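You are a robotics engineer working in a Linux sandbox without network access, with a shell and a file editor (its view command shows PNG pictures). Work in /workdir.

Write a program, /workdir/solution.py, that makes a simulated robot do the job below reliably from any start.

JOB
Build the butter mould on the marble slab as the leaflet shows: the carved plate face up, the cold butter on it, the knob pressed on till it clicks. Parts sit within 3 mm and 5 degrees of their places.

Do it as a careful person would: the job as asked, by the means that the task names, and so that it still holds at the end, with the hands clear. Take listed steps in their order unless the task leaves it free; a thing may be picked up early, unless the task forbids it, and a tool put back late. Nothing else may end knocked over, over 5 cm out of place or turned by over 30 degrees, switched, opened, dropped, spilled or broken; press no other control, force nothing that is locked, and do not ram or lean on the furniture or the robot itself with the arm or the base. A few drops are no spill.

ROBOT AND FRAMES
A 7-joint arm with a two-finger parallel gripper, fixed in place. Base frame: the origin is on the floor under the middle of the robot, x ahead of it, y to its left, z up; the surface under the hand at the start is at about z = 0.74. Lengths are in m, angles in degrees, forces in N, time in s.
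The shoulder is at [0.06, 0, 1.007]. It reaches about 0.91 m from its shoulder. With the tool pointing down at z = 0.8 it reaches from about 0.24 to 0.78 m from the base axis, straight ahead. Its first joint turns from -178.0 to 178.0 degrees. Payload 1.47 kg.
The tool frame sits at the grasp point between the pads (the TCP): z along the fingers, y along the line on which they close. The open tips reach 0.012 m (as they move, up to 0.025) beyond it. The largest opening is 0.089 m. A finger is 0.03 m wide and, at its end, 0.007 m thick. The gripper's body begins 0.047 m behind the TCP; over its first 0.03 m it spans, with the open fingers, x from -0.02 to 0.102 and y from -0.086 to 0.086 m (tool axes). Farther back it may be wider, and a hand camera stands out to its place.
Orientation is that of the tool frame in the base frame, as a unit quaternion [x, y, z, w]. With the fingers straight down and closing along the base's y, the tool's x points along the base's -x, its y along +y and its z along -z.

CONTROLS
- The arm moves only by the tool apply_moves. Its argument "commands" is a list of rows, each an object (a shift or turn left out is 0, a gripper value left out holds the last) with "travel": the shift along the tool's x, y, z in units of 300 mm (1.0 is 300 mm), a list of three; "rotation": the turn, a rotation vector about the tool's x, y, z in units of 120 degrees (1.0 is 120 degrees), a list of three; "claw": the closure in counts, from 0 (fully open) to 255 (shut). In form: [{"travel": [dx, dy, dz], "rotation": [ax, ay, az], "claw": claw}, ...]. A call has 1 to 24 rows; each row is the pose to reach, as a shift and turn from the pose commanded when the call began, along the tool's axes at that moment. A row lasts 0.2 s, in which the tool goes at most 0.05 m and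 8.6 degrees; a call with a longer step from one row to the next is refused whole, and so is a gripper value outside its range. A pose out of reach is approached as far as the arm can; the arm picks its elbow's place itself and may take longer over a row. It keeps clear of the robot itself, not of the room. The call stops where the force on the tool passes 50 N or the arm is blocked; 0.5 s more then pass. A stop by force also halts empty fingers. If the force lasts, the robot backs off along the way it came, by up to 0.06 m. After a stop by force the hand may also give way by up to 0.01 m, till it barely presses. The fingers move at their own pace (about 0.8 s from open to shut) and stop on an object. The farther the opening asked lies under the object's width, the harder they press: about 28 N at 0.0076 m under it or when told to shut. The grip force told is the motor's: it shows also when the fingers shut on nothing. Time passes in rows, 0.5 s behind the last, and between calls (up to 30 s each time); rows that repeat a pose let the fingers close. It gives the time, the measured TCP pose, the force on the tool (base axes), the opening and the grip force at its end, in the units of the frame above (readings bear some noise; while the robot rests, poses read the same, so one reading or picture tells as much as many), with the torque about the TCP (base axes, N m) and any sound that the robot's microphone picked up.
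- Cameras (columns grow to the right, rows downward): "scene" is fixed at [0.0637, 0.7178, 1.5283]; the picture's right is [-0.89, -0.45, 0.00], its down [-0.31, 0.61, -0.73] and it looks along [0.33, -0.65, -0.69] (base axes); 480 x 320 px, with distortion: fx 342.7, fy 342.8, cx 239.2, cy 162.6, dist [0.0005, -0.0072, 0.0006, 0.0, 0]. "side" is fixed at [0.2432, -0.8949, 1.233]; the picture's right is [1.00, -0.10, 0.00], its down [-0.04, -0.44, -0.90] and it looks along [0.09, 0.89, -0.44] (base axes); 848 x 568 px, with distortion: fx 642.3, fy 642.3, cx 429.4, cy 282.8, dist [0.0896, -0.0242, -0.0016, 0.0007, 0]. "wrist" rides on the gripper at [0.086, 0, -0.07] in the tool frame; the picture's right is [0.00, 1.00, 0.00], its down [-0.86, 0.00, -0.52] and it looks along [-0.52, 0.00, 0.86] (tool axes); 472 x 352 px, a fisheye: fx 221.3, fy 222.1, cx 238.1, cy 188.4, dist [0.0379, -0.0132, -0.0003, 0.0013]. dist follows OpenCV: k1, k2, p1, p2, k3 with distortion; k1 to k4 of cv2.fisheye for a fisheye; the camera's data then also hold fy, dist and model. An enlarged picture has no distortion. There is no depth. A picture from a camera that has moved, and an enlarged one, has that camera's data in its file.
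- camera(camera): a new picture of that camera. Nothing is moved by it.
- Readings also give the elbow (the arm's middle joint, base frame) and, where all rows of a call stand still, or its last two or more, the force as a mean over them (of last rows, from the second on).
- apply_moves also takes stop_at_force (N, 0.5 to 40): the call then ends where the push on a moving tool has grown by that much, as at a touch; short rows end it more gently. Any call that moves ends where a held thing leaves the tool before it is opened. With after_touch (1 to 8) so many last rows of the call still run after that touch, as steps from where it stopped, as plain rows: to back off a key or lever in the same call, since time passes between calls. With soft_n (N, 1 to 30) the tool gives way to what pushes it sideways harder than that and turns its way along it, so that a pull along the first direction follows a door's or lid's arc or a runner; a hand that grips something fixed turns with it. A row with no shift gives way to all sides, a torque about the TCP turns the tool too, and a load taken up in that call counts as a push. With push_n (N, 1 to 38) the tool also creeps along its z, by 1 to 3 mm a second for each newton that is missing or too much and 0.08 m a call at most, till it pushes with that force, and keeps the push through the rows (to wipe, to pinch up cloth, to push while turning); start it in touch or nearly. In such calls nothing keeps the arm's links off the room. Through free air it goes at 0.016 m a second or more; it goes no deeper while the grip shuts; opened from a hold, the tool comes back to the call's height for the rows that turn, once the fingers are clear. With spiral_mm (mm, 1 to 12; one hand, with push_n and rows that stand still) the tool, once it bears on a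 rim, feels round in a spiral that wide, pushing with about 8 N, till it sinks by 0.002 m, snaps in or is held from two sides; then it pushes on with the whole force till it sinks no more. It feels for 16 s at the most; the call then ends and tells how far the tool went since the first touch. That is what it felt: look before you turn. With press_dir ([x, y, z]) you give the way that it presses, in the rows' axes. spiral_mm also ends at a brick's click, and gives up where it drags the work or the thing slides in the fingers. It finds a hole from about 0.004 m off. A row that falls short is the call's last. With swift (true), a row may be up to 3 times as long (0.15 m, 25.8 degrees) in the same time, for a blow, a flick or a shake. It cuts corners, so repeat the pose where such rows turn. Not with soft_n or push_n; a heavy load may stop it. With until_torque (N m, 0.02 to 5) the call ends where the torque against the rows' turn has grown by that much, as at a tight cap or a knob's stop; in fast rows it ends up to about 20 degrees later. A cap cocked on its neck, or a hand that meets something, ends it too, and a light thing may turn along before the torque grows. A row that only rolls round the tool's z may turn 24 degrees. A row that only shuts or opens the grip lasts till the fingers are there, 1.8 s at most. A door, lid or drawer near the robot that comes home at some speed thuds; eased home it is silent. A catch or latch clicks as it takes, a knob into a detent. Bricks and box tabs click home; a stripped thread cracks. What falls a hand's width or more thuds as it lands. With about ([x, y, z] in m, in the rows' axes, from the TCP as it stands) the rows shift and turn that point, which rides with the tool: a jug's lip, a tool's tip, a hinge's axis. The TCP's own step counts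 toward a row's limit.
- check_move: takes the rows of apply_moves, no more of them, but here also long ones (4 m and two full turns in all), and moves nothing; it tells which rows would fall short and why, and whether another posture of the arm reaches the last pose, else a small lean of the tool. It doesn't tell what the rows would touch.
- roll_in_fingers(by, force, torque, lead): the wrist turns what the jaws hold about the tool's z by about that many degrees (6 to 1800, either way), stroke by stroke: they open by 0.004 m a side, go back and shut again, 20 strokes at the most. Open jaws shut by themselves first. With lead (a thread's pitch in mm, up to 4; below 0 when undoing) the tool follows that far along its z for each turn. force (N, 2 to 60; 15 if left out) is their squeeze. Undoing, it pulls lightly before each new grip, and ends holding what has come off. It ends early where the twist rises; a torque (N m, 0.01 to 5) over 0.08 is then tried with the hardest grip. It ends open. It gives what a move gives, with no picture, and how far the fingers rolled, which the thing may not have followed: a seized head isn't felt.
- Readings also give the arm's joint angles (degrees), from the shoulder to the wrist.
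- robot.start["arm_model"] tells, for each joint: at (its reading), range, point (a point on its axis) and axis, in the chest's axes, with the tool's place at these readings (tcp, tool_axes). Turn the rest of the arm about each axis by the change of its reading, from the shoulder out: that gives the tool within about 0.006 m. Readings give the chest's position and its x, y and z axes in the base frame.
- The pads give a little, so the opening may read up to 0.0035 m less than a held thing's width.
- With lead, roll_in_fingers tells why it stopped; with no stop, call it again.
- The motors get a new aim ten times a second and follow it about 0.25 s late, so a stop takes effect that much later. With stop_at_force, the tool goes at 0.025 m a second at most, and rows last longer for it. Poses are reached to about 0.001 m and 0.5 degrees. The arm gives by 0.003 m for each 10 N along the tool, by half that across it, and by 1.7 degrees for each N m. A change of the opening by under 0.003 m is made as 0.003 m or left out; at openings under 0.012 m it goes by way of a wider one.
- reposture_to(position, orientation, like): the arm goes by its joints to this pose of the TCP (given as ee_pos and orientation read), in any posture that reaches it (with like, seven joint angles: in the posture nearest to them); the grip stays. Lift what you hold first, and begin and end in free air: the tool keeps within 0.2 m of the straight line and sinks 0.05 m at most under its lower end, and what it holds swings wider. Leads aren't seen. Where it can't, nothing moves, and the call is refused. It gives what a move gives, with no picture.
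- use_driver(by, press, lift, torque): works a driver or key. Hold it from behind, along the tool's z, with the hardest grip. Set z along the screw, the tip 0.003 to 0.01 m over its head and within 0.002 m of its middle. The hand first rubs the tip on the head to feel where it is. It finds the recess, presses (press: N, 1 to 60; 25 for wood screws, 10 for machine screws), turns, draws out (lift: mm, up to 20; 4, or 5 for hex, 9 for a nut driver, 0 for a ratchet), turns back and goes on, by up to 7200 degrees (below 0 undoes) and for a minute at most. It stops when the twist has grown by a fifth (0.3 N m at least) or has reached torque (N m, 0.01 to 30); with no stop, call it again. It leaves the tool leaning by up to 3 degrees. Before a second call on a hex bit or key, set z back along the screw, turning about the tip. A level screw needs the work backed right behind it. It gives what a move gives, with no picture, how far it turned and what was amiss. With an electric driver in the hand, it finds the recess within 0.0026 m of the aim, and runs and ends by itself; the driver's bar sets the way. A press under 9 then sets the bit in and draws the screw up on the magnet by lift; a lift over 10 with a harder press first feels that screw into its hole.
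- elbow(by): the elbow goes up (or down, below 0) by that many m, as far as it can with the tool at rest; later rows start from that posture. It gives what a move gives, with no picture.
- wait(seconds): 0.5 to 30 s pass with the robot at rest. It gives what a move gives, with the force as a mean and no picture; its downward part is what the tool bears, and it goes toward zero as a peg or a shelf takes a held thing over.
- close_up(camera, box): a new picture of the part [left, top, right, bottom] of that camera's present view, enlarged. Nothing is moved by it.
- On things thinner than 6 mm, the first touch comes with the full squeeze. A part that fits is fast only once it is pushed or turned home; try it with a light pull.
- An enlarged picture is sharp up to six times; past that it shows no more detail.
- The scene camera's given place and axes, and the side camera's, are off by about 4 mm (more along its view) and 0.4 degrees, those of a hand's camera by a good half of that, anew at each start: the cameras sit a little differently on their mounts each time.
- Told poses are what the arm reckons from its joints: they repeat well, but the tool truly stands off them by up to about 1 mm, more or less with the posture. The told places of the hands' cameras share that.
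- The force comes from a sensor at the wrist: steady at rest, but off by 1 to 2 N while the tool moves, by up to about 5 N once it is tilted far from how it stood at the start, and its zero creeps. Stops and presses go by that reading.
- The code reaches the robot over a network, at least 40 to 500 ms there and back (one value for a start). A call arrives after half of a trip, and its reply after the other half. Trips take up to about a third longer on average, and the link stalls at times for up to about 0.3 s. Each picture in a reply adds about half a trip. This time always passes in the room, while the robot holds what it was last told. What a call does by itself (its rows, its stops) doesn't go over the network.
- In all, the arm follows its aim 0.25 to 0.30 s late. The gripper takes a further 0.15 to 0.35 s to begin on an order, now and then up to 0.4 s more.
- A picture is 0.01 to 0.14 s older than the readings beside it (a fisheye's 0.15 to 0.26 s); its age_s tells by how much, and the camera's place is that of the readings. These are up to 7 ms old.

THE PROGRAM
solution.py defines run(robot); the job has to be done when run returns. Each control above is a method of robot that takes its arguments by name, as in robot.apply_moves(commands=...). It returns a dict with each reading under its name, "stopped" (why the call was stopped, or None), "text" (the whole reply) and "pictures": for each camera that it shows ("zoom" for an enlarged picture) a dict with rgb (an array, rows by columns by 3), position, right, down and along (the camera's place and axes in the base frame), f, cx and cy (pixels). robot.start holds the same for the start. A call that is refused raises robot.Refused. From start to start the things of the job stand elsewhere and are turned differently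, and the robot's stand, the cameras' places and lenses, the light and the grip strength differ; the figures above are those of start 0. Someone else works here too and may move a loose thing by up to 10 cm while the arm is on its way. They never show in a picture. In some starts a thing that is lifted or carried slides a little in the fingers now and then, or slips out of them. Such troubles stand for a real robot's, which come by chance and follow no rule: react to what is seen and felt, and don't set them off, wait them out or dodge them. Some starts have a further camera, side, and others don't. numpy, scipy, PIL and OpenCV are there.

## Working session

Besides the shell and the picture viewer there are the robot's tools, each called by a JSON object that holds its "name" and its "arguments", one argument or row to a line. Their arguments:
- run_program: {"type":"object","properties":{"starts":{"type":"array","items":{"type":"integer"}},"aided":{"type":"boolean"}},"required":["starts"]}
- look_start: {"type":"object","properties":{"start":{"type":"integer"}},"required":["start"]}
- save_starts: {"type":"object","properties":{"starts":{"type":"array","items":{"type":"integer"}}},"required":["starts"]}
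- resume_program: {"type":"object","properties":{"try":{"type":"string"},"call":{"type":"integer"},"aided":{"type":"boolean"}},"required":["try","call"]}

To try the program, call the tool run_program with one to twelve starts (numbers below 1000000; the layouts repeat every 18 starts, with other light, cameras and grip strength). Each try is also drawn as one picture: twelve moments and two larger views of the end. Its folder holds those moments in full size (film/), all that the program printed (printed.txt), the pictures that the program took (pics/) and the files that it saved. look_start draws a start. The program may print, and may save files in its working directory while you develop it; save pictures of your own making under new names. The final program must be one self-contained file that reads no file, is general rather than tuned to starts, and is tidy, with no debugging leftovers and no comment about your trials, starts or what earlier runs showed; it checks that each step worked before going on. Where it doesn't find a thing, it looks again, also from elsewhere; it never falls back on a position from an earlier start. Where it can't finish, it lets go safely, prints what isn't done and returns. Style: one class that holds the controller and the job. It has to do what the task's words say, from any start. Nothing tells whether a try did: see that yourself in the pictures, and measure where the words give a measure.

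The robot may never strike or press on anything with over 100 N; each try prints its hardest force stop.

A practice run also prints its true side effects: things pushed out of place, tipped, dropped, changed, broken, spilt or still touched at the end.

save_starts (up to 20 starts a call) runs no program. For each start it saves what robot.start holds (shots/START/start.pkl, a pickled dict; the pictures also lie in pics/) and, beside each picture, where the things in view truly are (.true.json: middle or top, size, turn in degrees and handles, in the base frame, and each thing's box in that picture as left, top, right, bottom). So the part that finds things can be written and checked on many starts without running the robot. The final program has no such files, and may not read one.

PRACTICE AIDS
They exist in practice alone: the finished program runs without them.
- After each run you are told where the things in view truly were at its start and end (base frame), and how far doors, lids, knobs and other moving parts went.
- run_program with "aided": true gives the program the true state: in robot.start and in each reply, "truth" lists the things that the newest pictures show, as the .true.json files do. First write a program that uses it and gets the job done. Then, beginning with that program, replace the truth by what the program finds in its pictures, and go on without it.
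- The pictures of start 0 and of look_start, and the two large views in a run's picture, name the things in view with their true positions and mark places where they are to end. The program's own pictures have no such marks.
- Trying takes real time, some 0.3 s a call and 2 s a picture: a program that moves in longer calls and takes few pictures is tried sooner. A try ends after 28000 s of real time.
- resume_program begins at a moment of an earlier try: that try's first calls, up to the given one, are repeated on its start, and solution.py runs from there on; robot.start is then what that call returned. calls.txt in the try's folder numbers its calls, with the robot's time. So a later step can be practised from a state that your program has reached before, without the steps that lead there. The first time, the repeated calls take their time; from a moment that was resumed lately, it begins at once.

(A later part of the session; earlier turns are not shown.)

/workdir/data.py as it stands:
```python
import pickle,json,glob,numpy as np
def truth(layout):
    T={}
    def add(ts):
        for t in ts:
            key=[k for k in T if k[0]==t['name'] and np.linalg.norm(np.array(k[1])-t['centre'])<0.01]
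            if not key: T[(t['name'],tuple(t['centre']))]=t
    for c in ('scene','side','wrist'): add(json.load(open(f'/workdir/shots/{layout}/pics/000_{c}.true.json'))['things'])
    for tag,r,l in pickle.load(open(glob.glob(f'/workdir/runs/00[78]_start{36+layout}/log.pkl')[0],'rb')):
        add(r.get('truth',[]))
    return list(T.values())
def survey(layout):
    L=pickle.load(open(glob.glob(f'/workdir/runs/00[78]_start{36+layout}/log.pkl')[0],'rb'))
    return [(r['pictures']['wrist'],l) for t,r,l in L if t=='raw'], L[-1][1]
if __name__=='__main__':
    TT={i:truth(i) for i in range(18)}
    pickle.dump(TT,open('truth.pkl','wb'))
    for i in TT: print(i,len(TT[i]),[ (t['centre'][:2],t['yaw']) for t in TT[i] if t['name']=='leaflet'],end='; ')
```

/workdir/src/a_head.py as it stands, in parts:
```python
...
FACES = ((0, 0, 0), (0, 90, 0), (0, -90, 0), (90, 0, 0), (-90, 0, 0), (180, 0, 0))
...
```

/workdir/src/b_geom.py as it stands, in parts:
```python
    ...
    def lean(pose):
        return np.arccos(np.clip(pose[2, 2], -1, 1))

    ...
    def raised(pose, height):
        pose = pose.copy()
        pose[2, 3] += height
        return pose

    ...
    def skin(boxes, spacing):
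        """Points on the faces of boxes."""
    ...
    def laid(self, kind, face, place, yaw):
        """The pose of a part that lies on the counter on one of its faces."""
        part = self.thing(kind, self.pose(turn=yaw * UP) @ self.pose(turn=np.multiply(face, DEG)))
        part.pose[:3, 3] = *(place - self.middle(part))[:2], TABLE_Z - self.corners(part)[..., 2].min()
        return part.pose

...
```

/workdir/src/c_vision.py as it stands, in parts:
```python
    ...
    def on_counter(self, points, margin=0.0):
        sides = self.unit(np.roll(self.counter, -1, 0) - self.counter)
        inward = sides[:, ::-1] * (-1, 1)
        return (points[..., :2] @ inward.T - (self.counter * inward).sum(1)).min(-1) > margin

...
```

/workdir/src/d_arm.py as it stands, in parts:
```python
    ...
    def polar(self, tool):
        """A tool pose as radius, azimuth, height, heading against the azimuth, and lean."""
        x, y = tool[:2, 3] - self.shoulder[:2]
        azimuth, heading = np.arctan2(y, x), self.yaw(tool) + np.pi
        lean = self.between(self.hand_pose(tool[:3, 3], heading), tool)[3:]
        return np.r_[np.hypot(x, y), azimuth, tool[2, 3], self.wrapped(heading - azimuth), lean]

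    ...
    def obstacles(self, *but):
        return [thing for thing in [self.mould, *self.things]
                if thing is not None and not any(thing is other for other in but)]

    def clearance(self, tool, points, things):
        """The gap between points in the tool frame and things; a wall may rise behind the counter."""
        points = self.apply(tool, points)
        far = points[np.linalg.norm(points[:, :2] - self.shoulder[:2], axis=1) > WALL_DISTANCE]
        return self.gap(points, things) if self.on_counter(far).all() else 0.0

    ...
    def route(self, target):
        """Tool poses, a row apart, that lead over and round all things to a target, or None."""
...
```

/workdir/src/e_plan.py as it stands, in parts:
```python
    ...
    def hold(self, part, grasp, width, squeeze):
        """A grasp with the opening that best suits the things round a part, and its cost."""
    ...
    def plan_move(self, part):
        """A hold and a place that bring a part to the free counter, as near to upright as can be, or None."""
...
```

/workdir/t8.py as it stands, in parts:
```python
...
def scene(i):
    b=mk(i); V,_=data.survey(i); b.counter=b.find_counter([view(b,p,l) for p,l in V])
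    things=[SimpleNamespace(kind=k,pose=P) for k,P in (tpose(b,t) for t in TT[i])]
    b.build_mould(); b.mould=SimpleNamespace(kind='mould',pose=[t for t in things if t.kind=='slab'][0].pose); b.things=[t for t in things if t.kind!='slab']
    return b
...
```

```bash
            for face in FACES:
                laid = self.laid(kind, face, np.zeros(3), 0)
                slants = np.pi - np.array([self.lean(part.pose @ frame), self.lean(laid @ frame)])
                if slants[1] < MOST_SLANT:
                    free = (area > 100) & (lowest(part.pose) > 1.2 * MM) & (lowest(laid) > 2 * MM)
                    extra = 30 * self.steps(kind, face) + ((slants / (30 * DEG)) ** 2).sum()
                    moves += [SimpleNamespace(cost=cost + extra, width=width, face=face,
                                              grasp=self.pose(place - frame[:3, 3]) @ frame)
                              for cost, place in zip(costs[free], places[free])]
        alone = [self.thing(kind, np.eye(4))]
        for move in sorted(moves, key=lambda move: move.cost):
            fingers, body = self.hand_points(move.width + 8 * MM)
            if (self.gap(self.apply(move.grasp, body), alone) > 6 * MM
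                    and self.gap(self.apply(move.grasp, fingers), alone) > 2 * MM):
                yield move

    def handy(self, part, face):
        """Whether a part that lies on a face can be taken for its seat, or for a turn towards upright."""
        steps = self.steps(part.kind, face)
        if steps == 0:
            grasps = [(grasp, SIZE[part.kind][1] * MM) for _, grasp in self.grasps(part.kind)[:4]]
        else:
            grasps = [(move.grasp, move.width) for move in itertools.islice(self.moves(part), 12)
                      if self.steps(part.kind, move.face) < steps]
        return any(self.hold(part, grasp, width, LIGHT_GRIP).cost < 6 for grasp, width in grasps)

    def free_place(self, part, move):
        """The best pose on the free counter in which a move may end, or None."""
        kind, others = part.kind, self.obstacles(part)
        spots = self.grid(self.shoulder - 0.7, self.shoulder + 0.7, 0.035, 0.0).reshape(-1, 3)
        spots = spots[self.on_counter(spots, 0.11)]
        room = cv2.distanceTransform((self.relief(others) == 0).astype(np.uint8), cv2.DIST_L2, 5) * CELL
        room = room[tuple(self.cells(spots).T[::-1])] - self.models[kind].size[0] / 2
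        radius = np.linalg.norm((spots - self.shoulder)[:, :2], axis=1)
        costs = (np.linalg.norm(spots - self.middle(part), axis=1) / 0.08 + np.maximum(0, 0.08 - room) / 0.012
                 + ((radius - 0.45) / 0.09) ** 2)
        heading, options = self.polar(part.pose @ move.grasp)[3], []
        skin = self.skin(self.models[kind].bulk, 0.01)
        for index, yaw in itertools.product(costs.argsort()[:6], np.arange(0, 360, 30) * DEG):
            pose = self.laid(kind, move.face, spots[index], yaw)
            tool, gap = pose @ move.grasp, self.clearance(pose, skin, others)
            if gap > 0.012:
                options.append((costs[index] + max(0, 0.05 - gap) / 0.01 + abs(self.polar(tool)[3] - heading)
                                + self.awkwardness(tool, move.width + 8 * MM, others), pose))
        lay, found = part.pose, None
        for cost, part.pose in sorted(options, key=lambda option: option[0])[:12]:
            if cost < np.inf and self.handy(part, move.face):
                found = part.pose
                break
        part.pose = lay
        return found

    def plan_move(self, part):
        """A hold and a place that bring a part to the free counter, as near to upright as can be, or None."""
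        best, tried = None, []
        for move in self.moves(part):
            if best is not None and move.cost >= best.cost:
                break
            hold = self.hold(part, move.grasp, move.width, TURNING_GRIP)
            way = (move.face, move.grasp[:3, :3].round(2).tolist())
            if move.cost + hold.cost < (np.inf if best is None else best.cost) and way not in tried:
                tried.append(way)
                place = self.free_place(part, move)
                if place is not None:
                    best = SimpleNamespace(hold=hold, place=place, cost=move.cost + hold.cost)
        return best
'''
open(E,'w').write(s)
EOF
cat > src/f_find.py <<'EOF'

    # ------------------------------------------------------------------ finding lost things

    def members(self):
        return [self.thing(part.kind, self.mould.pose @ part.seat) for part in self.built]

    def traces(self, views, low, high, cell):
        """What the views show of unknown things in the room over a patch of the counter.

        For each cell, by layer, row and column: how well the views agree on a warm colour that no
        known thing accounts for, and a 3 x 3 matrix that rates the direction of an edge through it.
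        """
        layers = np.arange(0, SEARCH_HEIGHT, cell)
        size = self.grid(low, high, cell, 0.0).shape[1::-1]
        traces = np.zeros((len(layers), size[1], size[0], 10), np.float32)
        ground = self.grid(low - 0.2, high + 0.2, cell / 2, 0.0)
        coarse, slab = ground[1::3, 1::3], self.thing("slab", self.mould.pose)
        known = [thing for thing in self.things + self.members() if thing.kind != "tile"]

        def spread_out(mask):
            return cv2.resize(mask.reshape(coarse.shape[:2]).astype(np.float32), ground.shape[1::-1])

        for view in views:
            eye, points = self.camera_pose(view)[:3, 3], coarse.reshape(-1, 3)
            pixels, inside = self.project(view, ground)
            inside = inside * spread_out(self.in_sight(view, points, ()))
            behind = [self.hidden(points, eye, thing.pose, self.models[thing.kind].bulk, 2.5 * MM)
                      for thing in [slab, *known]]
            warmth = cv2.remap(view.colours, pixels, None, cv2.INTER_LINEAR)[..., :2].sum(-1)
            claim = np.interp(warmth, (0.1, 0.24, 0.38), (-2.5, 0, 1)) * inside
            claim *= spread_out(self.on_counter(points, 0.01) & ~np.any(behind[1:], axis=0))
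            low_claim = np.maximum(claim, -2.5 * spread_out(~behind[0]))

            features = cv2.remap(view.features, pixels, None, cv2.INTER_LINEAR)
            level = np.stack([cv2.Sobel(features, -1, *order) / 4 for order in ((1, 0), (0, 1))], axis=-1)
            rising = np.einsum("rcki,rci->rck", level, (ground - eye)[..., :2] / (eye[2] - TABLE_Z))
            normals = np.concatenate([level, rising[..., None]], axis=-1).astype(np.float32)
            strength = (normals ** 2).sum((-1, -2))[..., None, None]
            edges = (strength * np.eye(3) - 3 * normals.swapaxes(-1, -2) @ normals) / (strength + 0.15 ** 2)
            edges = cv2.GaussianBlur(edges.reshape(*inside.shape, 9) * inside[..., None], (0, 0), 1.3)

            images = [np.dstack([first, edges]).astype(np.float32) for first in (low_claim, claim)]
            for layer, height in zip(traces, layers):
                scale = (eye[2] - TABLE_Z) / (eye[2] - TABLE_Z - height)
                corner = (eye[:2] + (low[:2] - eye[:2]) * scale - ground[0, 0, :2]) / (cell / 2)
                layer += cv2.warpAffine(images[int(height > SIZE["slab"][2] * MM)], np.c_[2 * scale * np.eye(2), corner],
                                        size, flags=cv2.INTER_LINEAR | cv2.WARP_INVERSE_MAP) / len(views)

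        places = np.stack([self.grid(low, high, cell, height) for height in layers])
        for thing in self.obstacles():
            local = self.apply(np.linalg.inv(thing.pose), places)
            for first, last in self.models[thing.kind].boxes:
                traces[((local > first) & (local < last)).all(-1), 0] = -2
        return traces

    def likely_poses(self, lost, views, spot):
        """Poses in any attitude round a spot in which a lost part suits the traces, the best first."""
        model, cell, low = self.models[lost.kind], 3 * MM, np.r_[spot[:2] - SEARCH_REACH, TABLE_Z]
        traces = self.traces(views, low, spot + SEARCH_REACH, cell)
        traces = np.pad(traces, ((1, 1), (1, 1), (1, 1), (0, 0)))
        traces[0, ..., 0] = -2
        middle = model.size * UP / 2
        body = self.skin(model.boxes + [[2 * MM], [-2 * MM]], 4 * MM)
        body = self.random.choice(body, 70) - middle
        edges = self.random.choice(np.flatnonzero(model.radii < 4 * MM), 90)

        def sample(channels, points, places, turns):
            cells = np.rint((places[:, None] + points @ turns.swapaxes(1, 2) - low) / cell).astype(int) + 1
            cells = np.clip(cells[..., ::-1], 0, np.subtract(traces.shape[:3], 1))
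            return traces[cells[..., 0], cells[..., 1], cells[..., 2], channels]

        def score(places, turns):
            tangents = model.tangents[edges] @ turns.swapaxes(1, 2)
            matrices = sample(slice(1, None), model.points[edges] - middle, places, turns).reshape(len(places), -1, 3, 3)
            lines = np.maximum(np.einsum("npi,npij,npj->np", tangents, matrices, tangents), 0)
            return sample(0, body, places, turns).mean(1) + 3 * lines.mean(1)

        cells = np.argwhere(traces[..., 0] > -0.1)
        places = low + (cells[:, ::-1] - 1) * cell
        nearness = np.exp(-0.5 * (np.linalg.norm(places - self.middle(lost), axis=1) / 0.05) ** 2)
        chances = np.maximum(traces[(*cells.T, 0)], 0) ** 3 + 0.005 * nearness + 1e-6
        count, kept = 30000, 400
        places = self.random.choice(places, count, p=chances / chances.sum())
        turns = (Rotation.from_rotvec(self.random.normal(size=(count, 3)) * self.random.choice((0, 0.3, 2), (count, 1)))
                 * Rotation.from_rotvec(self.random.uniform(-np.pi, np.pi, (count, 1)) * UP)
                 * Rotation.from_rotvec(self.random.choice(FACES, count) * DEG)).as_matrix()
        scores = np.concatenate([score(places[k:k + 3000], turns[k:k + 3000]) for k in range(0, count, 3000)])
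        best = scores.argsort()[-kept:]
        places, turns, scores = places[best], turns[best], scores[best]
        levers = np.array([np.delete(model.size, axis).max() / 2 for axis in range(3)])
        for step in np.geomspace(0.012, 0.002, 300):
            change = self.random.normal(size=(2, kept, 3)) * step * (self.random.random((2, kept, 3)) < 0.4)
            new_places = places + (turns @ change[0, ..., None])[..., 0]
            new_turns = turns @ Rotation.from_rotvec(change[1] / levers).as_matrix()
            new_scores = score(new_places, new_turns)
            better = new_scores > scores - step
            places[better], turns[better], scores[better] = new_places[better], new_turns[better], new_scores[better]

        poses, shapes = [], []
        for index in scores.argsort()[::-1]:
            shape = np.r_[places[index], (np.abs(turns[index]) * model.size / 2).ravel()]
            if len(poses) < 8 and all(np.abs(shape - other).max() > 6 * MM for other in shapes):
                poses.append(self.pose(places[index], Rotation.from_matrix(turns[index]).as_rotvec()) @ self.pose(-middle))
                shapes.append(shape)
        return poses

    def strays(self, views):
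        """The spots on the counter where the views show most of things that are not known."""
        cell, low, high = 8 * MM, self.counter.min(0), self.counter.max(0)
        warm = np.maximum(self.traces(views, low, high, cell)[:8, ..., 0], 0).sum(0)
        grid, warm, spots = self.grid(low, high, cell, 0.02), cv2.GaussianBlur(warm, (0, 0), 1.5), []
        warm *= self.on_counter(grid) & (np.linalg.norm((grid - self.shoulder)[..., :2], axis=-1) < FARTHEST)
        while len(spots) < 3 and warm.max() > 0.05:
            spots.append(grid.reshape(-1, 3)[warm.argmax()])
            warm[np.linalg.norm(grid - spots[-1], axis=-1) < 0.1] = 0
        return spots

    def fit_anyhow(self, thing, views):
        """The best fit near a thing's pose, or near one in which it takes up much the same room."""
        kind, others = thing.kind, [other for other in self.obstacles() if other.kind != "tile"]
        turns = {"side": [np.pi * UP], "staple": [np.pi * ALONG], "block": [np.pi * ALONG]}.get(kind, [])
        guesses = [thing.pose] + [self.turned(thing, turn) for turn in turns]
        if kind == "knob":
            attitudes = [(0, 0), (0, 180)] + [(yaw, 75) for yaw in range(0, 360, 30)]
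            level = [self.pose(self.middle(thing), yaw * DEG * UP) @ self.pose(turn=(0, lean * DEG, 0)) for yaw, lean in attitudes]
            guesses += [pose @ self.pose(-self.models[kind].size * UP / 2) for pose in level]
        spread = (8, 8, 8, 10, 10, 0.1 if kind == "knob" else 10)
        best = max((self.fit(kind, guess, views, spread, others, 7 * MM) for guess in guesses), key=lambda fit: fit.merit)
        return self.fit(kind, best.pose, views, spread, others, 3 * MM)

    def attitude(self, thing, lost, views):
        """Of the poses that look alike, the one that a lost part has most likely come to."""
        kind = thing.kind
        if kind == "knob":
            towards = thing.pose[2, :2] if abs(thing.pose[2, 2]) < 0.95 else np.cross(UP, thing.pose[:3, 3]) @ thing.pose[:3, :2]
            return thing.pose @ self.pose(turn=np.arctan2(towards[1], towards[0]) * UP)
        poses = [thing.pose] + [self.turned(thing, np.pi * np.eye(3)[axis]) for axis in SYMMETRY.get(kind, ())]
        thing.pose = max(poses, key=lambda pose: 3 * pose[2, 2] + pose[:3, :3].ravel() @ lost.pose[:3, :3].ravel())
        if kind == "plate" and self.lean(thing.pose) < 45 * DEG:
            colours = self.face_colours(thing, views, self.obstacles())
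            if len(colours) and not self.carved(colours):
                return self.turned(thing, np.pi * ALONG)
        return thing.pose

    def locate(self, lost, views, spot):
        """Seeks a lost thing in views of a spot, makes sure of it from close by, and tells if it was found."""
        kind, known = lost.kind, self.obstacles()
        guesses = [lost.pose, *self.candidates(kind, views, spot - SEARCH_REACH, spot + SEARCH_REACH, 2, known),
                   *self.likely_poses(lost, views, spot)]
        fits = [self.fit_anyhow(self.thing(kind, guess), views) for guess in guesses]
        self.log("locate", kind, *[f"{fit.support:.2f}/{fit.merit:.0f}" for fit in fits])  #DBG
        fits = [fit for fit in fits if fit.support > 0.4 and not any(self.overlap(fit, other) for other in known)]
        if not fits:
            return False
        fits.sort(key=lambda fit: -fit.merit)
        close = self.circle(self.middle(fits[0]), ALL_ROUND, 0.24, fits[0]) or views
        rivals = [fit for fit in fits if np.linalg.norm(self.middle(fit) - self.middle(fits[0])) < 0.03]
        found = max((self.fit_anyhow(fit, close) for fit in rivals[:4]), key=lambda fit: fit.merit)
        self.log("located", kind, found.support, found.samples, self.middle(found) / MM, found.pose[2, :3])  #DBG
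        if found.support < 0.55:
            return False
        self.things.append(self.thing(kind, self.attitude(found, lost, close)))
        return True

    def search(self, lost, views, spot):
        """Finds a lost thing: near a spot, else wherever the counter shows something unknown."""
        def spots():
            yield self.middle(lost)
            yield from self.strays(views)
            yield from self.strays(self.sweep(0))

        if self.locate(lost, views, spot):
            return
        if lost.kind not in ORDER:
            self.things.append(lost)
        elif not any(self.locate(lost, self.circle(other, BETWEEN, 0.3) or views, other) for other in spots()):
            raise RuntimeError(f"the {lost.kind} was not found")

    def review_things(self, views):
        """Counts the loose things as missing that the views ought to show and do not."""
        for thing in [thing for thing in self.things if thing.kind != "leaflet"]:
            others = [other for other in self.obstacles(thing) if other.kind != "tile"]
            fitted = self.fit(thing.kind, thing.pose, views, np.minimum(self.spread(thing), 2), others, 4 * MM)
            distance = min((np.linalg.norm(view.told[:3, 3] - thing.pose[:3, 3]) for view in views), default=1)
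            self.log("  review", thing.kind, fitted.samples, fitted.support, distance)  #DBG
            if distance < 0.5 and fitted.samples > 0.25 * len(self.models[thing.kind].points) and fitted.support < 0.4:
                self.things.remove(next(other for other in self.things if other is thing))
                self.missing.append(thing)

    def review_mould(self, views):
        """Finds the mould again, and counts its parts as loose from the first one that is out of place."""
        spread = (5, 5, 0.3, 0.1, 0.1, 3)
        fitted = self.best_fit("mould", [self.mould.pose], views, spread, self.things)
        if fitted.support < 0.4:
            place = self.mould.pose[:3, 3]
            slabs = self.candidates("slab", views, place - 0.3, place + 0.3, 2, [])
            guesses = [slab @ self.pose(turn=np.pi * UP * (slab[:3, 0] @ self.mould.pose[:3, 0] < 0)) for slab in slabs]
            fitted = self.best_fit("mould", [self.mould.pose, *guesses], views, spread, self.things, 12 * MM)
        if fitted.support < 0.25:
            raise RuntimeError("the slab is not to be seen")
        self.mould.pose = fitted.pose
        for index, member in enumerate(self.built):
            fitted = self.fit_member(member, views, self.things, (2, 2, 1, 1, 1, 2), 4 * MM)
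            off, height = self.misfit(fitted.pose, member.slot)
            self.log("  member", member.kind, fitted.samples, fitted.support, off, height)  #DBG
            if fitted.samples > 60 and (fitted.support < 0.4 or off > LEEWAY[member.kind] + 0.4 or abs(height) > 2.5):
                first, *later = self.members()[index:]
                self.missing.append(first)
                self.things += later
                del self.built[index:]
                self.build_mould()
                return
EOF
python3 - <<'EOF'
def sub(path, old, new, count=1):
    s=open(path).read()
    assert s.count(old)>=1, (path, old)
    open(path,'w').write(s.replace(old,new,count))
sub('/workdir/src/a_head.py','ALL_ROUND = (135, 45, -45, -135)  # headings of the hand for views from all sides','''# Headings of the hand for views from all sides, and for views from between those.
ALL_ROUND, BETWEEN = (135, 45, -45, -135), (165, 90, 0, -90)''')
sub('/workdir/src/f_find.py','self.things.remove(next(other for other in self.things if other is thing))','self.things = self.obstacles(thing, self.mould)')
G='/workdir/src/g_job.py'
s=open(G).read()
def cut(s,a,b,new):
    i=s.index(a); j=s.index(b) if b else len(s)
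    return s[:i]+new+s[j:]
s=cut(s,'    def refit(','    def lose(','''    def refit(self, part):
        """Corrects the pose of a loose part from a close view, and gives how far it was off."""
        views, others = [self.look_at(part)], [other for other in self.obstacles(part) if other.kind != "tile"]
        fitted = self.best_fit(part.kind, [part.pose], views, self.spread(part), others, 8 * MM)
        self.log("refit", part.kind, fitted.support, self.mmdeg(np.linalg.inv(part.pose) @ fitted.pose))  #DBG
        if fitted.support < 0.6:
            self.lose(part)
        moved = np.abs(self.corners(fitted) - self.corners(part)).max()
        part.pose = fitted.pose
        return moved

''')
s=cut(s,'    def depth(','    def sight_held(','''    def take(self, hold):
        """Closes the fingers on a loose part and lifts it a little."""
        part = hold.part
        self.grip(hold.opening)
        hover = self.raised(part.pose @ hold.before, 0.01)
        if not self.travel(self.raised(hover, max(0, TABLE_Z + TALLEST + 0.03 - hover[2, 3]))):
            raise InterruptedError(f"the way to the {part.kind} is not free")
        for _ in range(3):
            moved = self.refit(part)
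            if moved > 5 * MM and self.hold(part, hold.grasp, hold.width, 0).opening != hold.opening:
                raise InterruptedError(f"the {part.kind} has moved")
            near = np.linalg.norm((part.pose @ hold.before - self.tool)[:3, 3]) < 4 * MM
            if not self.glide(part.pose @ hold.before, stop_at_force=4):
                self.lose(part)
            if near and moved < 3 * MM:
                break
        if not self.glide(part.pose @ hold.grasp, 0.004, stop_at_force=4):
            self.lose(part)
        self.grip(hold.width + 2.5 * MM)
        self.grip(hold.width - hold.squeeze)
        self.log("grip", self.opening / MM, self.reply["finger_force"])  #DBG
        self.held = SimpleNamespace(kind=part.kind, pose=np.linalg.inv(hold.grasp), width=hold.width)
        if not (abs(self.opening - hold.width + MM) < 3.5 * MM and self.sight_held([self.look()], (0,))):
            self.held = None
            self.grip(hold.opening)
            self.lose(part)
        self.things = self.obstacles(part, self.mould)
        height = 0.015 + ENTRY[part.kind] * MM * self.on_slab(part)
        if not self.glide(self.raised(self.commanded(), height), 0.005, stop_at_force=15):
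            self.lose(self.let_go())

''')
s=s.replace('''        fitted = self.best_fit(kind, guesses, views, spread)
''','''        fitted = self.best_fit(kind, guesses, views, spread)
        if fitted.support < 0.7 and len(slides) > 1:
            swung = [self.tool @ self.pose(turn=(0, angle * DEG, 0)) @ in_hand for angle in (-24, -16, -8, 8, 16, 24)]
            fitted = self.best_fit(kind, [fitted.pose] + [self.raised(pose, -slide * MM) for pose in swung
                                                          for slide in slides], views, spread)
''')
s=cut(s,'        self.glide(self.commanded() @ self.pose((0, 0, -self.depth(held','    # ------------------------------------------------------------------ seating','''        self.draw_back(self.depth(held.kind, np.linalg.inv(held.pose)) + 0.02)
        return part

    def put_down(self, pose):
        """Sets the held part down on the counter, by sight and then by touch."""
        def tool(height):
            return self.raised(pose, height) @ np.linalg.inv(self.held.pose)

        if not self.travel(tool(PART_ROOM)):
            raise InterruptedError("the way to a free place is blocked")
        self.sight_held([self.look(), self.look_at(self.thing(self.held.kind, self.tool @ self.held.pose))])
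        hand = self.apply(tool(0), np.vstack(self.hand_points(self.opening)))
        if self.glide(tool(0.007), 0.005, stop_at_force=4):
            self.glide(tool(max(-4 * MM, TABLE_Z + 0.5 * MM - hand[:, 2].min())), 0.0015, stop_at_force=2)
        self.log("put down", self.mmdeg(np.linalg.inv(pose) @ self.tool @ self.held.pose), self.reply["contact_force"])  #DBG
        part = self.let_go()
        part.pose = pose
        self.refit(part)

    def set_aside(self):
        """Gets rid of the held part on the free counter, or else right under the hand."""
        self.lift(0.03, 0.006)
        self.sight_held([self.look()])
        part, grasp = self.thing(self.held.kind, self.tool @ self.held.pose), np.linalg.inv(self.held.pose)
        face = max(FACES, key=lambda face: self.pose(turn=np.multiply(face, DEG))[2, :3] @ part.pose[2, :3])
        place = self.free_place(part, SimpleNamespace(grasp=grasp, width=self.held.width, face=face))
        if place is not None and self.route(self.raised(place, PART_ROOM) @ grasp) is not None:
            return self.put_down(place)
        self.glide(self.raised(self.tool, TABLE_Z - self.tool[2, 3]), 0.005, stop_at_force=3)
        self.lose(self.let_go())

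''')
s=s.replace('''        others = others + [self.thing(part.kind, self.mould.pose @ part.seat) for part in self.built if part is not member]
''','''        others = others + [thing for thing, part in zip(self.members(), self.built) if part is not member]
''')
s=s.replace('''            if RELEASE[kind] + 1 < height < ENTRY[kind] - 1:
                off, height = self.lower(slot, aside, 30 if kind == "knob" else 8)
            self.clicked |= "click" in self.reply["text"]
''','''            if RELEASE[kind] + 1.5 < height < ENTRY[kind] - 1:
                off, height = self.lower(slot, aside, 7)
''')
s=s.replace('''    def inspect(self''','''    def press_knob(self, slot):
        """Presses the held knob on its stud till it clicks: briefly, for butter yields to a long push."""
        for depth in (21, 24, 27, 30):
            start = self.commanded()
            self.follow([self.raised(start, -depth * MM), start])
            self.log("pressed", depth, self.clicked)  #DBG
            self.sight_held([self.look_at(self.thing("knob", self.tool @ self.held.pose))], (0, -4))
            self.lower(slot, (0, 0), 2)
            if self.clicked:
                return
        self.let_go()
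        raise RuntimeError("the knob did not click")

    def inspect(self''')
s=s.replace('''        depth = self.misfit(part.pose, slot)[1] * MM + (12 if part.kind == "knob" else 3) * MM
        self.glide(self.raised(tool, -depth), 0.003, stop_at_force=32 if part.kind == "knob" else 8)
        self.clicked |= "click" in self.reply["text"]
        self.log("pushed", self.reply["text"][-200:])  #DBG
''','''        self.glide(self.raised(tool, -(self.misfit(part.pose, slot)[1] + 3) * MM), 0.003, stop_at_force=6)
        self.log("pushed")  #DBG
''')
s=s.replace('''        if self.lean(part.pose) < 8 * DEG and off < LEEWAY[kind] + 1 and (
                2.0 < height < ENTRY[kind] - 1 or kind == "knob" and height < ENTRY[kind] and not self.clicked):
''','''        if kind == "knob" and not self.clicked:
            return False
        if self.lean(part.pose) < 8 * DEG and off < LEEWAY[kind] + 1 and 2.0 < height < ENTRY[kind] - 1:
''')
s=s.replace("kind=kind, number=slot.number, seat=","kind=kind, slot=slot, seat=")
s=cut(s,'    def advance(',None,'''    def rearrange(self, parts):
        """Lays one of some parts on the free counter, nearer to upright, or else one that hems them in."""
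        near = [thing for thing in self.things if thing.kind in ORDER and all(thing is not part for part in parts)]
        gaps = [self.clearance(thing.pose, self.skin(self.models[thing.kind].bulk, 0.01), parts) for thing in near]
        for part in parts + [near[index] for index in np.argsort(gaps) if gaps[index] < 0.07]:
            plan = self.plan_move(part)
            if plan is not None:
                self.log("MOVE", part.kind, plan.cost, self.mmdeg(plan.hold.grasp), plan.hold.opening, plan.place[2, :3], plan.place[:2, 3] / MM)  #DBG
                self.take(plan.hold)
                return self.put_down(plan.place)
        raise RuntimeError(f"the {parts[0].kind} can't be taken where it lies")

    def advance(self, kind):
        """Takes the next step towards building in a part of a kind."""
        parts = [thing for thing in self.things if thing.kind == kind]
        if any(self.adopt(part) for part in parts):
            return
        strewn = [thing for thing in self.things if thing.kind in ORDER and self.on_slab(thing)]
        if len(strewn) > 1 or strewn and strewn[0].kind != kind:
            return self.rearrange(sorted(strewn, key=lambda thing: -self.corners(thing)[..., 2].max()))
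        plans = [plan for plan in map(self.plan, strewn or parts) if plan is not None]
        if not plans:
            return self.rearrange(strewn or parts)
        plan = min(plans, key=lambda plan: plan.cost)
        self.log("PLAN", kind, plan.cost, self.mmdeg(plan.hold.grasp), plan.hold.opening, plan.slot.number, plan.slot.turn / DEG)  #DBG
        halfway = (plan.hold.part.pose + self.mould.pose)[:3, 3] / 2
        self.review_things(self.circle(halfway, (90 * np.sign(self.polar(self.tool)[3]),), 0.36))
        if self.missing:
            raise InterruptedError(f"the {self.missing[0].kind} has moved")
        self.take(plan.hold)
        self.insert(plan.slot)
        if kind == "knob":
            self.press_knob(plan.slot)
        self.inspect(self.let_go(), plan.slot)

    def check(self):
        """Looks at the mould from all sides and tells whether all its parts are in their places."""
        self.review_mould(self.circle(self.apply(self.mould.pose, 0.06 * UP), ALL_ROUND, 0.28, self.mould))
        return not self.missing

    def recover(self):
        """Frees the hand, looks round where a step broke off, and finds what is missing."""
        spot = np.r_[(self.middle(self.missing[-1]) if self.missing else self.tool[:3, 3])[:2], TABLE_Z + 0.03]
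        if self.held is not None:
            self.set_aside()
        self.grip(min(self.opening + 0.015, FULL_OPENING))
        if self.tool[2, 3] < TABLE_Z + 0.2:
            self.draw_back(0.04)
        views = self.circle(spot, ALL_ROUND, 0.3)
        self.review_things(views)
        if np.linalg.norm(spot - self.mould.pose[:3, 3]) < 0.28:
            self.check()
        while self.missing:
            lost = max(self.missing, key=lambda thing: np.prod(SIZE[thing.kind]))
            self.search(lost, views, spot)
            self.missing = [thing for thing in self.missing if thing is not lost]

    def build(self):
        """Builds the mould part by part, and makes good whatever breaks a step off."""
        upset = False
        for _ in range(80):
            try:
                if upset or self.missing:
                    self.recover()
                upset = False
                if len(self.built) < len(ORDER):
                    self.advance(ORDER[len(self.built)])
                elif self.check():
                    return
            except InterruptedError as reason:
                print(f"Looking again: {reason}.")
                self.log("INTERRUPTED", reason)  #DBG
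                upset = True
        raise RuntimeError("too many steps failed")

    def run(self):
        try:
            self.survey()
            self.build()
            print("The butter mould is built.")
        except (RuntimeError, self.robot.Refused) as reason:
            print(f"Not done: {', '.join(ORDER[len(self.built):]) or 'the last check'} ({reason}).")
            with contextlib.suppress(InterruptedError, self.robot.Refused):
                if self.held is not None:
                    self.set_aside()
            self.lift(0.08)


def run(robot):
    ButterMould(robot).run()
''')
open(G,'w').write(s)
sub('/workdir/src/a_head.py','import itertools\n','import contextlib\nimport itertools\n')
EOF
cat > src/z_dev.py <<'EOF'


import pickle, time, traceback, copy, base64
class Tap:
    def __init__(s, robot):
        s.r = robot; s.start = robot.start; s.Refused = robot.Refused; s.calls = [("start", {}, s.pack(robot.start))]
    def pack(s, res):
        res = dict(res)
        res["pictures"] = {k: {**p, "rgb": cv2.imencode(".png", np.ascontiguousarray(p["rgb"]))[1]} for k, p in (res.get("pictures") or {}).items()}
        return res
    def __getattr__(s, name):
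        def call(**kw):
            try:
                res = getattr(s.r, name)(**kw)
            except s.Refused as e:
                s.calls.append((name, kw, {"refused": str(e)})); raise
            s.calls.append((name, kw, s.pack(res)))
            return res
        return call
LOG, STATES = [], []
RESUME = None
INJECT = None
def _n(self): return len(getattr(self.robot, 'calls', [0])) - 1
def _log(self, *a):
    def f(x):
        if isinstance(x, (float, np.floating)): return f"{x:.3g}"
        if isinstance(x, np.ndarray): return "[" + " ".join(f"{v:.2f}" for v in x.ravel()) + "]"
        return str(x)
    LOG.append(f"{_n(self):4d} " + " ".join(f(x) for x in a))
ButterMould.log = _log
ButterMould.mmdeg = lambda self, T: self.between(np.eye(4), T) / np.repeat([MM, DEG], 3)
KEEP = "mould built things missing held mount_fix mount counter counter_colour aim clicked tool opening chest shoulder".split()
def _snap(name):
    old = getattr(ButterMould, name)
    def new(self, *a):
        st = {k: getattr(self, k) for k in KEEP}
        st["args"] = [[v.index for v in x] if isinstance(x, list) and x and hasattr(x[0], "features") else x for x in a]
        STATES.append((_n(self), name, pickle.dumps(st)))
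        return old(self, *a)
    setattr(ButterMould, name, new)
for _name in ("advance", "recover", "locate", "rearrange", "review_mould", "review_things"): _snap(_name)
_mv = ButterMould.make_view
def _make_view(self, p):
    v = _mv(self, p); v.index = _n(self); return v
ButterMould.make_view = _make_view
def restore(b, blob):
    st = pickle.loads(blob); args = st.pop("args"); b.__dict__.update(st); b.build_mould(); return args
def run(robot):
    tap = Tap(robot); t0 = time.process_time()
    try:
        if RESUME:
            name, blob, start = pickle.loads(base64.b64decode(RESUME))
            now = robot.start; start["pictures"] = {"wrist": {**start["lens"], "rgb": np.zeros((352, 472, 3), np.uint8)}}
            tap.start = start; b = ButterMould(tap); restore(b, blob); b.read(now)
            tap.calls[0] = ("start", {}, tap.pack(start))
            b.survey = b.recover if name == "recover" else lambda: None
        else:
            b = ButterMould(tap)
        if INJECT: INJECT(b)
        b.run()
    except Exception:
        LOG.append(traceback.format_exc()); print(traceback.format_exc()[-600:])
    finally:
        LOG.append(f"cpu {time.process_time() - t0:.0f}")
        open("log.txt", "w").write("\n".join(LOG) + "\n")
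        pickle.dump(tap.calls, open("tap.pkl", "wb")); pickle.dump(STATES, open("states.pkl", "wb"))
EOF
cat > build.py <<'EOF'
import glob,sys,re,pickle,base64
src=''.join(open(f).read() for f in sorted(glob.glob('/workdir/src/[a-y]_*.py')))
a=sys.argv
if 'final' in a: src=''.join(l for l in src.splitlines(True) if '#DBG' not in l)
else: src+=open('/workdir/src/z_dev.py').read()
if 'resume' in a:
    run,call=a[a.index('resume')+1:][:2]; d=glob.glob(f'/workdir/runs/{run}*')[0]
    n,name,blob=[s for s in pickle.load(open(d+'/states.pkl','rb')) if s[0]==int(call) and s[1] in('advance','recover')][0]
    start=dict(pickle.load(open(d+'/tap.pkl','rb'))[0][2]); start['lens']={k:v for k,v in start.pop('pictures')['wrist'].items() if k!='rgb'}; start.pop('truth',None)
    src+=f"RESUME = {base64.b64encode(pickle.dumps((name,blob,start)))!r}\n"; print('resume',name)
if 'inject' in a: src+=open(a[a.index('inject')+1]).read()
compile(src,'s','exec'); open('/workdir/solution.py','w').write(src); print(len(src.splitlines()),'lines')
EOF
cat > t8.py <<'EOF'
from off import *
import data,sys,time
TT=pickle.load(open('truth.pkl','rb'))
def scene(i):
    b=mk(i); V,_=data.survey(i); b.counter=b.find_counter([view(b,p,l) for p,l in V])
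    things=[SimpleNamespace(kind=k,pose=P) for k,P in (tpose(b,t) for t in TT[i])]
    b.build_mould(); b.mould=SimpleNamespace(kind='mould',pose=[t for t in things if t.kind=='slab'][0].pose); b.things=[t for t in things if t.kind!='slab']
    return b
if __name__=='__main__':
  for i in range(18):
    b=scene(i); out=[]; t0=time.time()
    for kind in ORDER:
        plans=[(b.plan(p),p) for p in b.things if p.kind==kind]
        ok=[x for x in plans if x[0]]
        if not ok:
            part=plans[0][1]; out.append(f'**{kind} NONE r={b.polar(part.pose)[0]:.2f} move={b.plan_move(part) is not None}'); slot=b.slots(kind)[0]
        else:
            plan,part=min(ok,key=lambda x:x[0].cost); slot=plan.slot
            g=plan.hold.grasp; tilt=np.degrees(np.arccos(-g[2,2]))
            b.opening=plan.hold.opening; b.held=None; b.aim=b.tool; r1=b.route(b.raised(part.pose@g,.07))
            b.aim=b.tool=b.raised(part.pose@g,.015); b.things=[t for t in b.things if t is not part]; b.held=SimpleNamespace(kind=kind,pose=np.linalg.inv(g)); b.opening=SIZE[kind][1]*MM
            r2=b.route(b.seating(slot,0,16*(kind=='side'),ENTRY[kind]+27)); b.tool=b.seating(slot,0,0,50); b.held=None
            if plan.cost>3 or tilt>1 or not r1 or not r2: out.append(f"{kind[:3]} {plan.cost:.1f}"+(f" t{tilt:.0f}" if tilt>1 else '')+(f" x{g[0,3]*1000:.0f}" if abs(g[0,3])>.001 and tilt<1 else '')+('' if r1 else ' **R1')+('' if r2 else ' **R2'))
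        b.things=[t for t in b.things if t is not part]
        b.built.append(SimpleNamespace(kind=kind,slot=slot,seat=b.seats(kind)[slot.number])); b.build_mould()
    print(i,f'{time.time()-t0:.0f}s',' | '.join(out),flush=True)
EOF
python3 build.py && OMP_NUM_THREADS=1 python3 t8.py
```

```text
1825 lines
0 5s end 6.8 t25 | kno 1.0 t8
1 3s end 1.0 t8
2 3s 
3 3s 
4 3s kno 1.0 t8
5 4s blo 3.2 t25
6 2s 
7 3s 
8 3s 
9 3s 
10 3s sta 1.1 t8
11 3s 
12 3s 
13 2s 
14 3s 
15 3s 
16 3s 
17 3s 
```

```bash
cd /workdir && cat > t11.py <<'EOF'
from t8 import *
rng=np.random.default_rng(int(sys.argv[1])); N=int(sys.argv[2])
for trial in range(N):
    i=rng.integers(18); b=scene(i); kind=rng.choice(['staple','staple','side','end','knob','block','butter','plate'])
    part=[t for t in b.things if t.kind==kind][0]; face=FACES[rng.choice([1,2,3,3,4,4,5])]
    for _ in range(200):
        w=rng.random(); spot=w*part.pose[:3,3]+(1-w)*b.mould.pose[:3,3]+rng.normal(size=3)*.04
        pose=b.laid(kind,face,spot,rng.uniform(0,6.3))
        if b.clearance(pose,b.skin(b.models[kind].bulk,.006),b.obstacles(part))>.002 and b.on_counter(spot,.03): break
    part.pose=pose; out=f'{i} {kind} {face} r={b.polar(b.pose(spot))[0]:.2f} gap={b.clearance(pose,b.skin(b.models[kind].bulk,.006),b.obstacles(part))*1000:.0f}:'
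    for step in range(5):
        t0=time.time(); p=b.plan_move(part)
        if p is None: out+=f' **NONE {time.time()-t0:.0f}s'; break
        g=p.hold.grasp; a,c=part.pose@g,p.place@g
        b.aim=b.tool=b.raised(a,.015); b.held=SimpleNamespace(kind=kind,pose=np.linalg.inv(g)); b.opening=p.hold.width; keep=b.things; b.things=b.obstacles(part,b.mould)
        r=b.route(b.raised(c,.027)); b.things=keep; b.held=None
        out+=f' [{p.cost:.0f} w{p.hold.width*1000:.0f} s{180-np.degrees(b.lean(a)):.0f}>{180-np.degrees(b.lean(c)):.0f} up{p.place[2,:3].round().astype(int)} d{np.linalg.norm((a-c)[:2,3])*100:.0f} {time.time()-t0:.0f}s'+(']' if r else ' **R]')
        part.pose=p.place
        if b.lean(part.pose)<.1: break
    print(out,flush=True)
EOF
OMP_NUM_THREADS=1 python3 t11.py 0 14 & OMP_NUM_THREADS=1 python3 t11.py 1 14 > o1.txt; wait; cat o1.txt
```

```text
15 block (90, 0, 0) r=0.40 gap=11: [37 w24 s45>45 up[-1  0  0] d7 1s **R] [8 w50 s30>60 up[0 0 1] d5 2s **R]
4 staple (90, 0, 0) r=0.56 gap=12: [66 w9 s15>15 up[0 1 0] d4 2s] [45 w9 s30>60 up[-1  0  0] d6 3s] [11 w14 s30>60 up[0 0 1] d3 1s]
6 block (180, 0, 0) r=0.29 gap=42: [35 w50 s45>45 up[1 0 0] d50 2s] [6 w50 s45>45 up[0 0 1] d4 1s]
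11 knob (0, -90, 0) r=0.64 gap=54: [34 w34 s15>15 up[1 0 0] d4 2s] [13 w34 s30>60 up[0 0 1] d3 1s]
10 plate (0, 90, 0) r=0.39 gap=41: [66 w12 s60>30 up[ 0 -1  0] d37 178s] [60 w12 s0>0 up[ 0 -1  0] d0 30s] [60 w12 s0>0 up[ 0 -1  0] d0 30s] [60 w12 s0>0 up[ 0 -1  0] d0 30s] [60 w12 s0>0 up[ 0 -1  0] d0 30s]
8 plate (180, 0, 0) r=0.59 gap=5: **NONE 3s
6 staple (90, 0, 0) r=0.37 gap=31: [44 w9 s30>60 up[-1  0  0] d7 1s] [7 w14 s60>30 up[0 0 1] d2 1s **R]
17 staple (180, 0, 0) r=0.45 gap=30: **NONE 2s
1 butter (0, -90, 0) r=0.49 gap=20: [10 w47 s30>60 up[0 0 1] d7 1s]
9 staple (-90, 0, 0) r=0.38 gap=3: [45 w9 s30>60 up[-1  0  0] d8 1s] [7 w14 s60>30 up[0 0 1] d3 1s]
4 block (90, 0, 0) r=0.43 gap=14: [37 w24 s45>45 up[-1  0  0] d7 1s] [6 w50 s60>30 up[0 0 1] d2 1s]
4 end (90, 0, 0) r=0.67 gap=83: [31 w60 s0>0 up[0 1 0] d2 1s] [12 w60 s30>60 up[0 0 1] d2 1s]
4 block (90, 0, 0) r=0.40 gap=28: [37 w24 s45>45 up[-1  0  0] d12 2s] [6 w50 s60>30 up[0 0 1] d2 1s]
17 knob (90, 0, 0) r=0.39 gap=17: [34 w34 s15>15 up[0 1 0] d17 2s] [10 w34 s30>60 up[0 0 1] d3 1s]
8 knob (-90, 0, 0) r=0.44 gap=7: [15 w34 s30>60 up[0 0 1] d8 1s]
17 butter (90, 0, 0) r=0.42 gap=7: [37 w42 s30>60 up[1 0 0] d3 1s] [6 w47 s60>30 up[0 0 1] d1 0s]
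10 end (0, -90, 0) r=0.58 gap=44: [9 w14 s30>60 up[0 0 1] d7 3s **R]
10 staple (0, 90, 0) r=0.68 gap=51: [7 w14 s60>30 up[0 0 1] d43 1s]
6 plate (180, 0, 0) r=0.56 gap=6: **NONE 3s
12 knob (90, 0, 0) r=0.48 gap=68: [12 w34 s30>60 up[0 0 1] d2 1s]
14 side (90, 0, 0) r=0.46 gap=91: [40 w66 s30>60 up[-1  0  0] d5 1s **R] [7 w18 s60>30 up[0 0 1] d3 1s]
17 side (90, 0, 0) r=0.42 gap=52: [38 w66 s30>60 up[1 0 0] d4 2s] [8 w18 s45>45 up[0 0 1] d3 2s]
6 plate (180, 0, 0) r=0.56 gap=14: **NONE 3s
0 plate (90, 0, 0) r=0.44 gap=28: [60 w12 s0>0 up[0 1 0] d1 45s] [60 w12 s0>0 up[0 1 0] d0 23s] [60 w12 s0>0 up[0 1 0] d0 23s] [60 w12 s0>0 up[0 1 0] d0 23s] [60 w12 s0>0 up[0 1 0] d0 23s]
15 staple (-90, 0, 0) r=0.31 gap=35: [63 w9 s0>0 up[ 0 -1  0] d22 1s] [46 w9 s30>60 up[-1  0  0] d4 1s] [7 w14 s60>30 up[0 0 1] d4 0s]
14 staple (-90, 0, 0) r=0.29 gap=11: [42 w9 s30>60 up[-1  0  0] d11 1s] [7 w14 s60>30 up[0 0 1] d4 1s]
16 block (-90, 0, 0) r=0.38 gap=4: [37 w24 s45>45 up[1 0 0] d6 2s] [10 w50 s45>45 up[0 0 1] d34 1s]
17 side (0, -90, 0) r=0.36 gap=38: [9 w18 s60>30 up[0 0 1] d9 2s]
```

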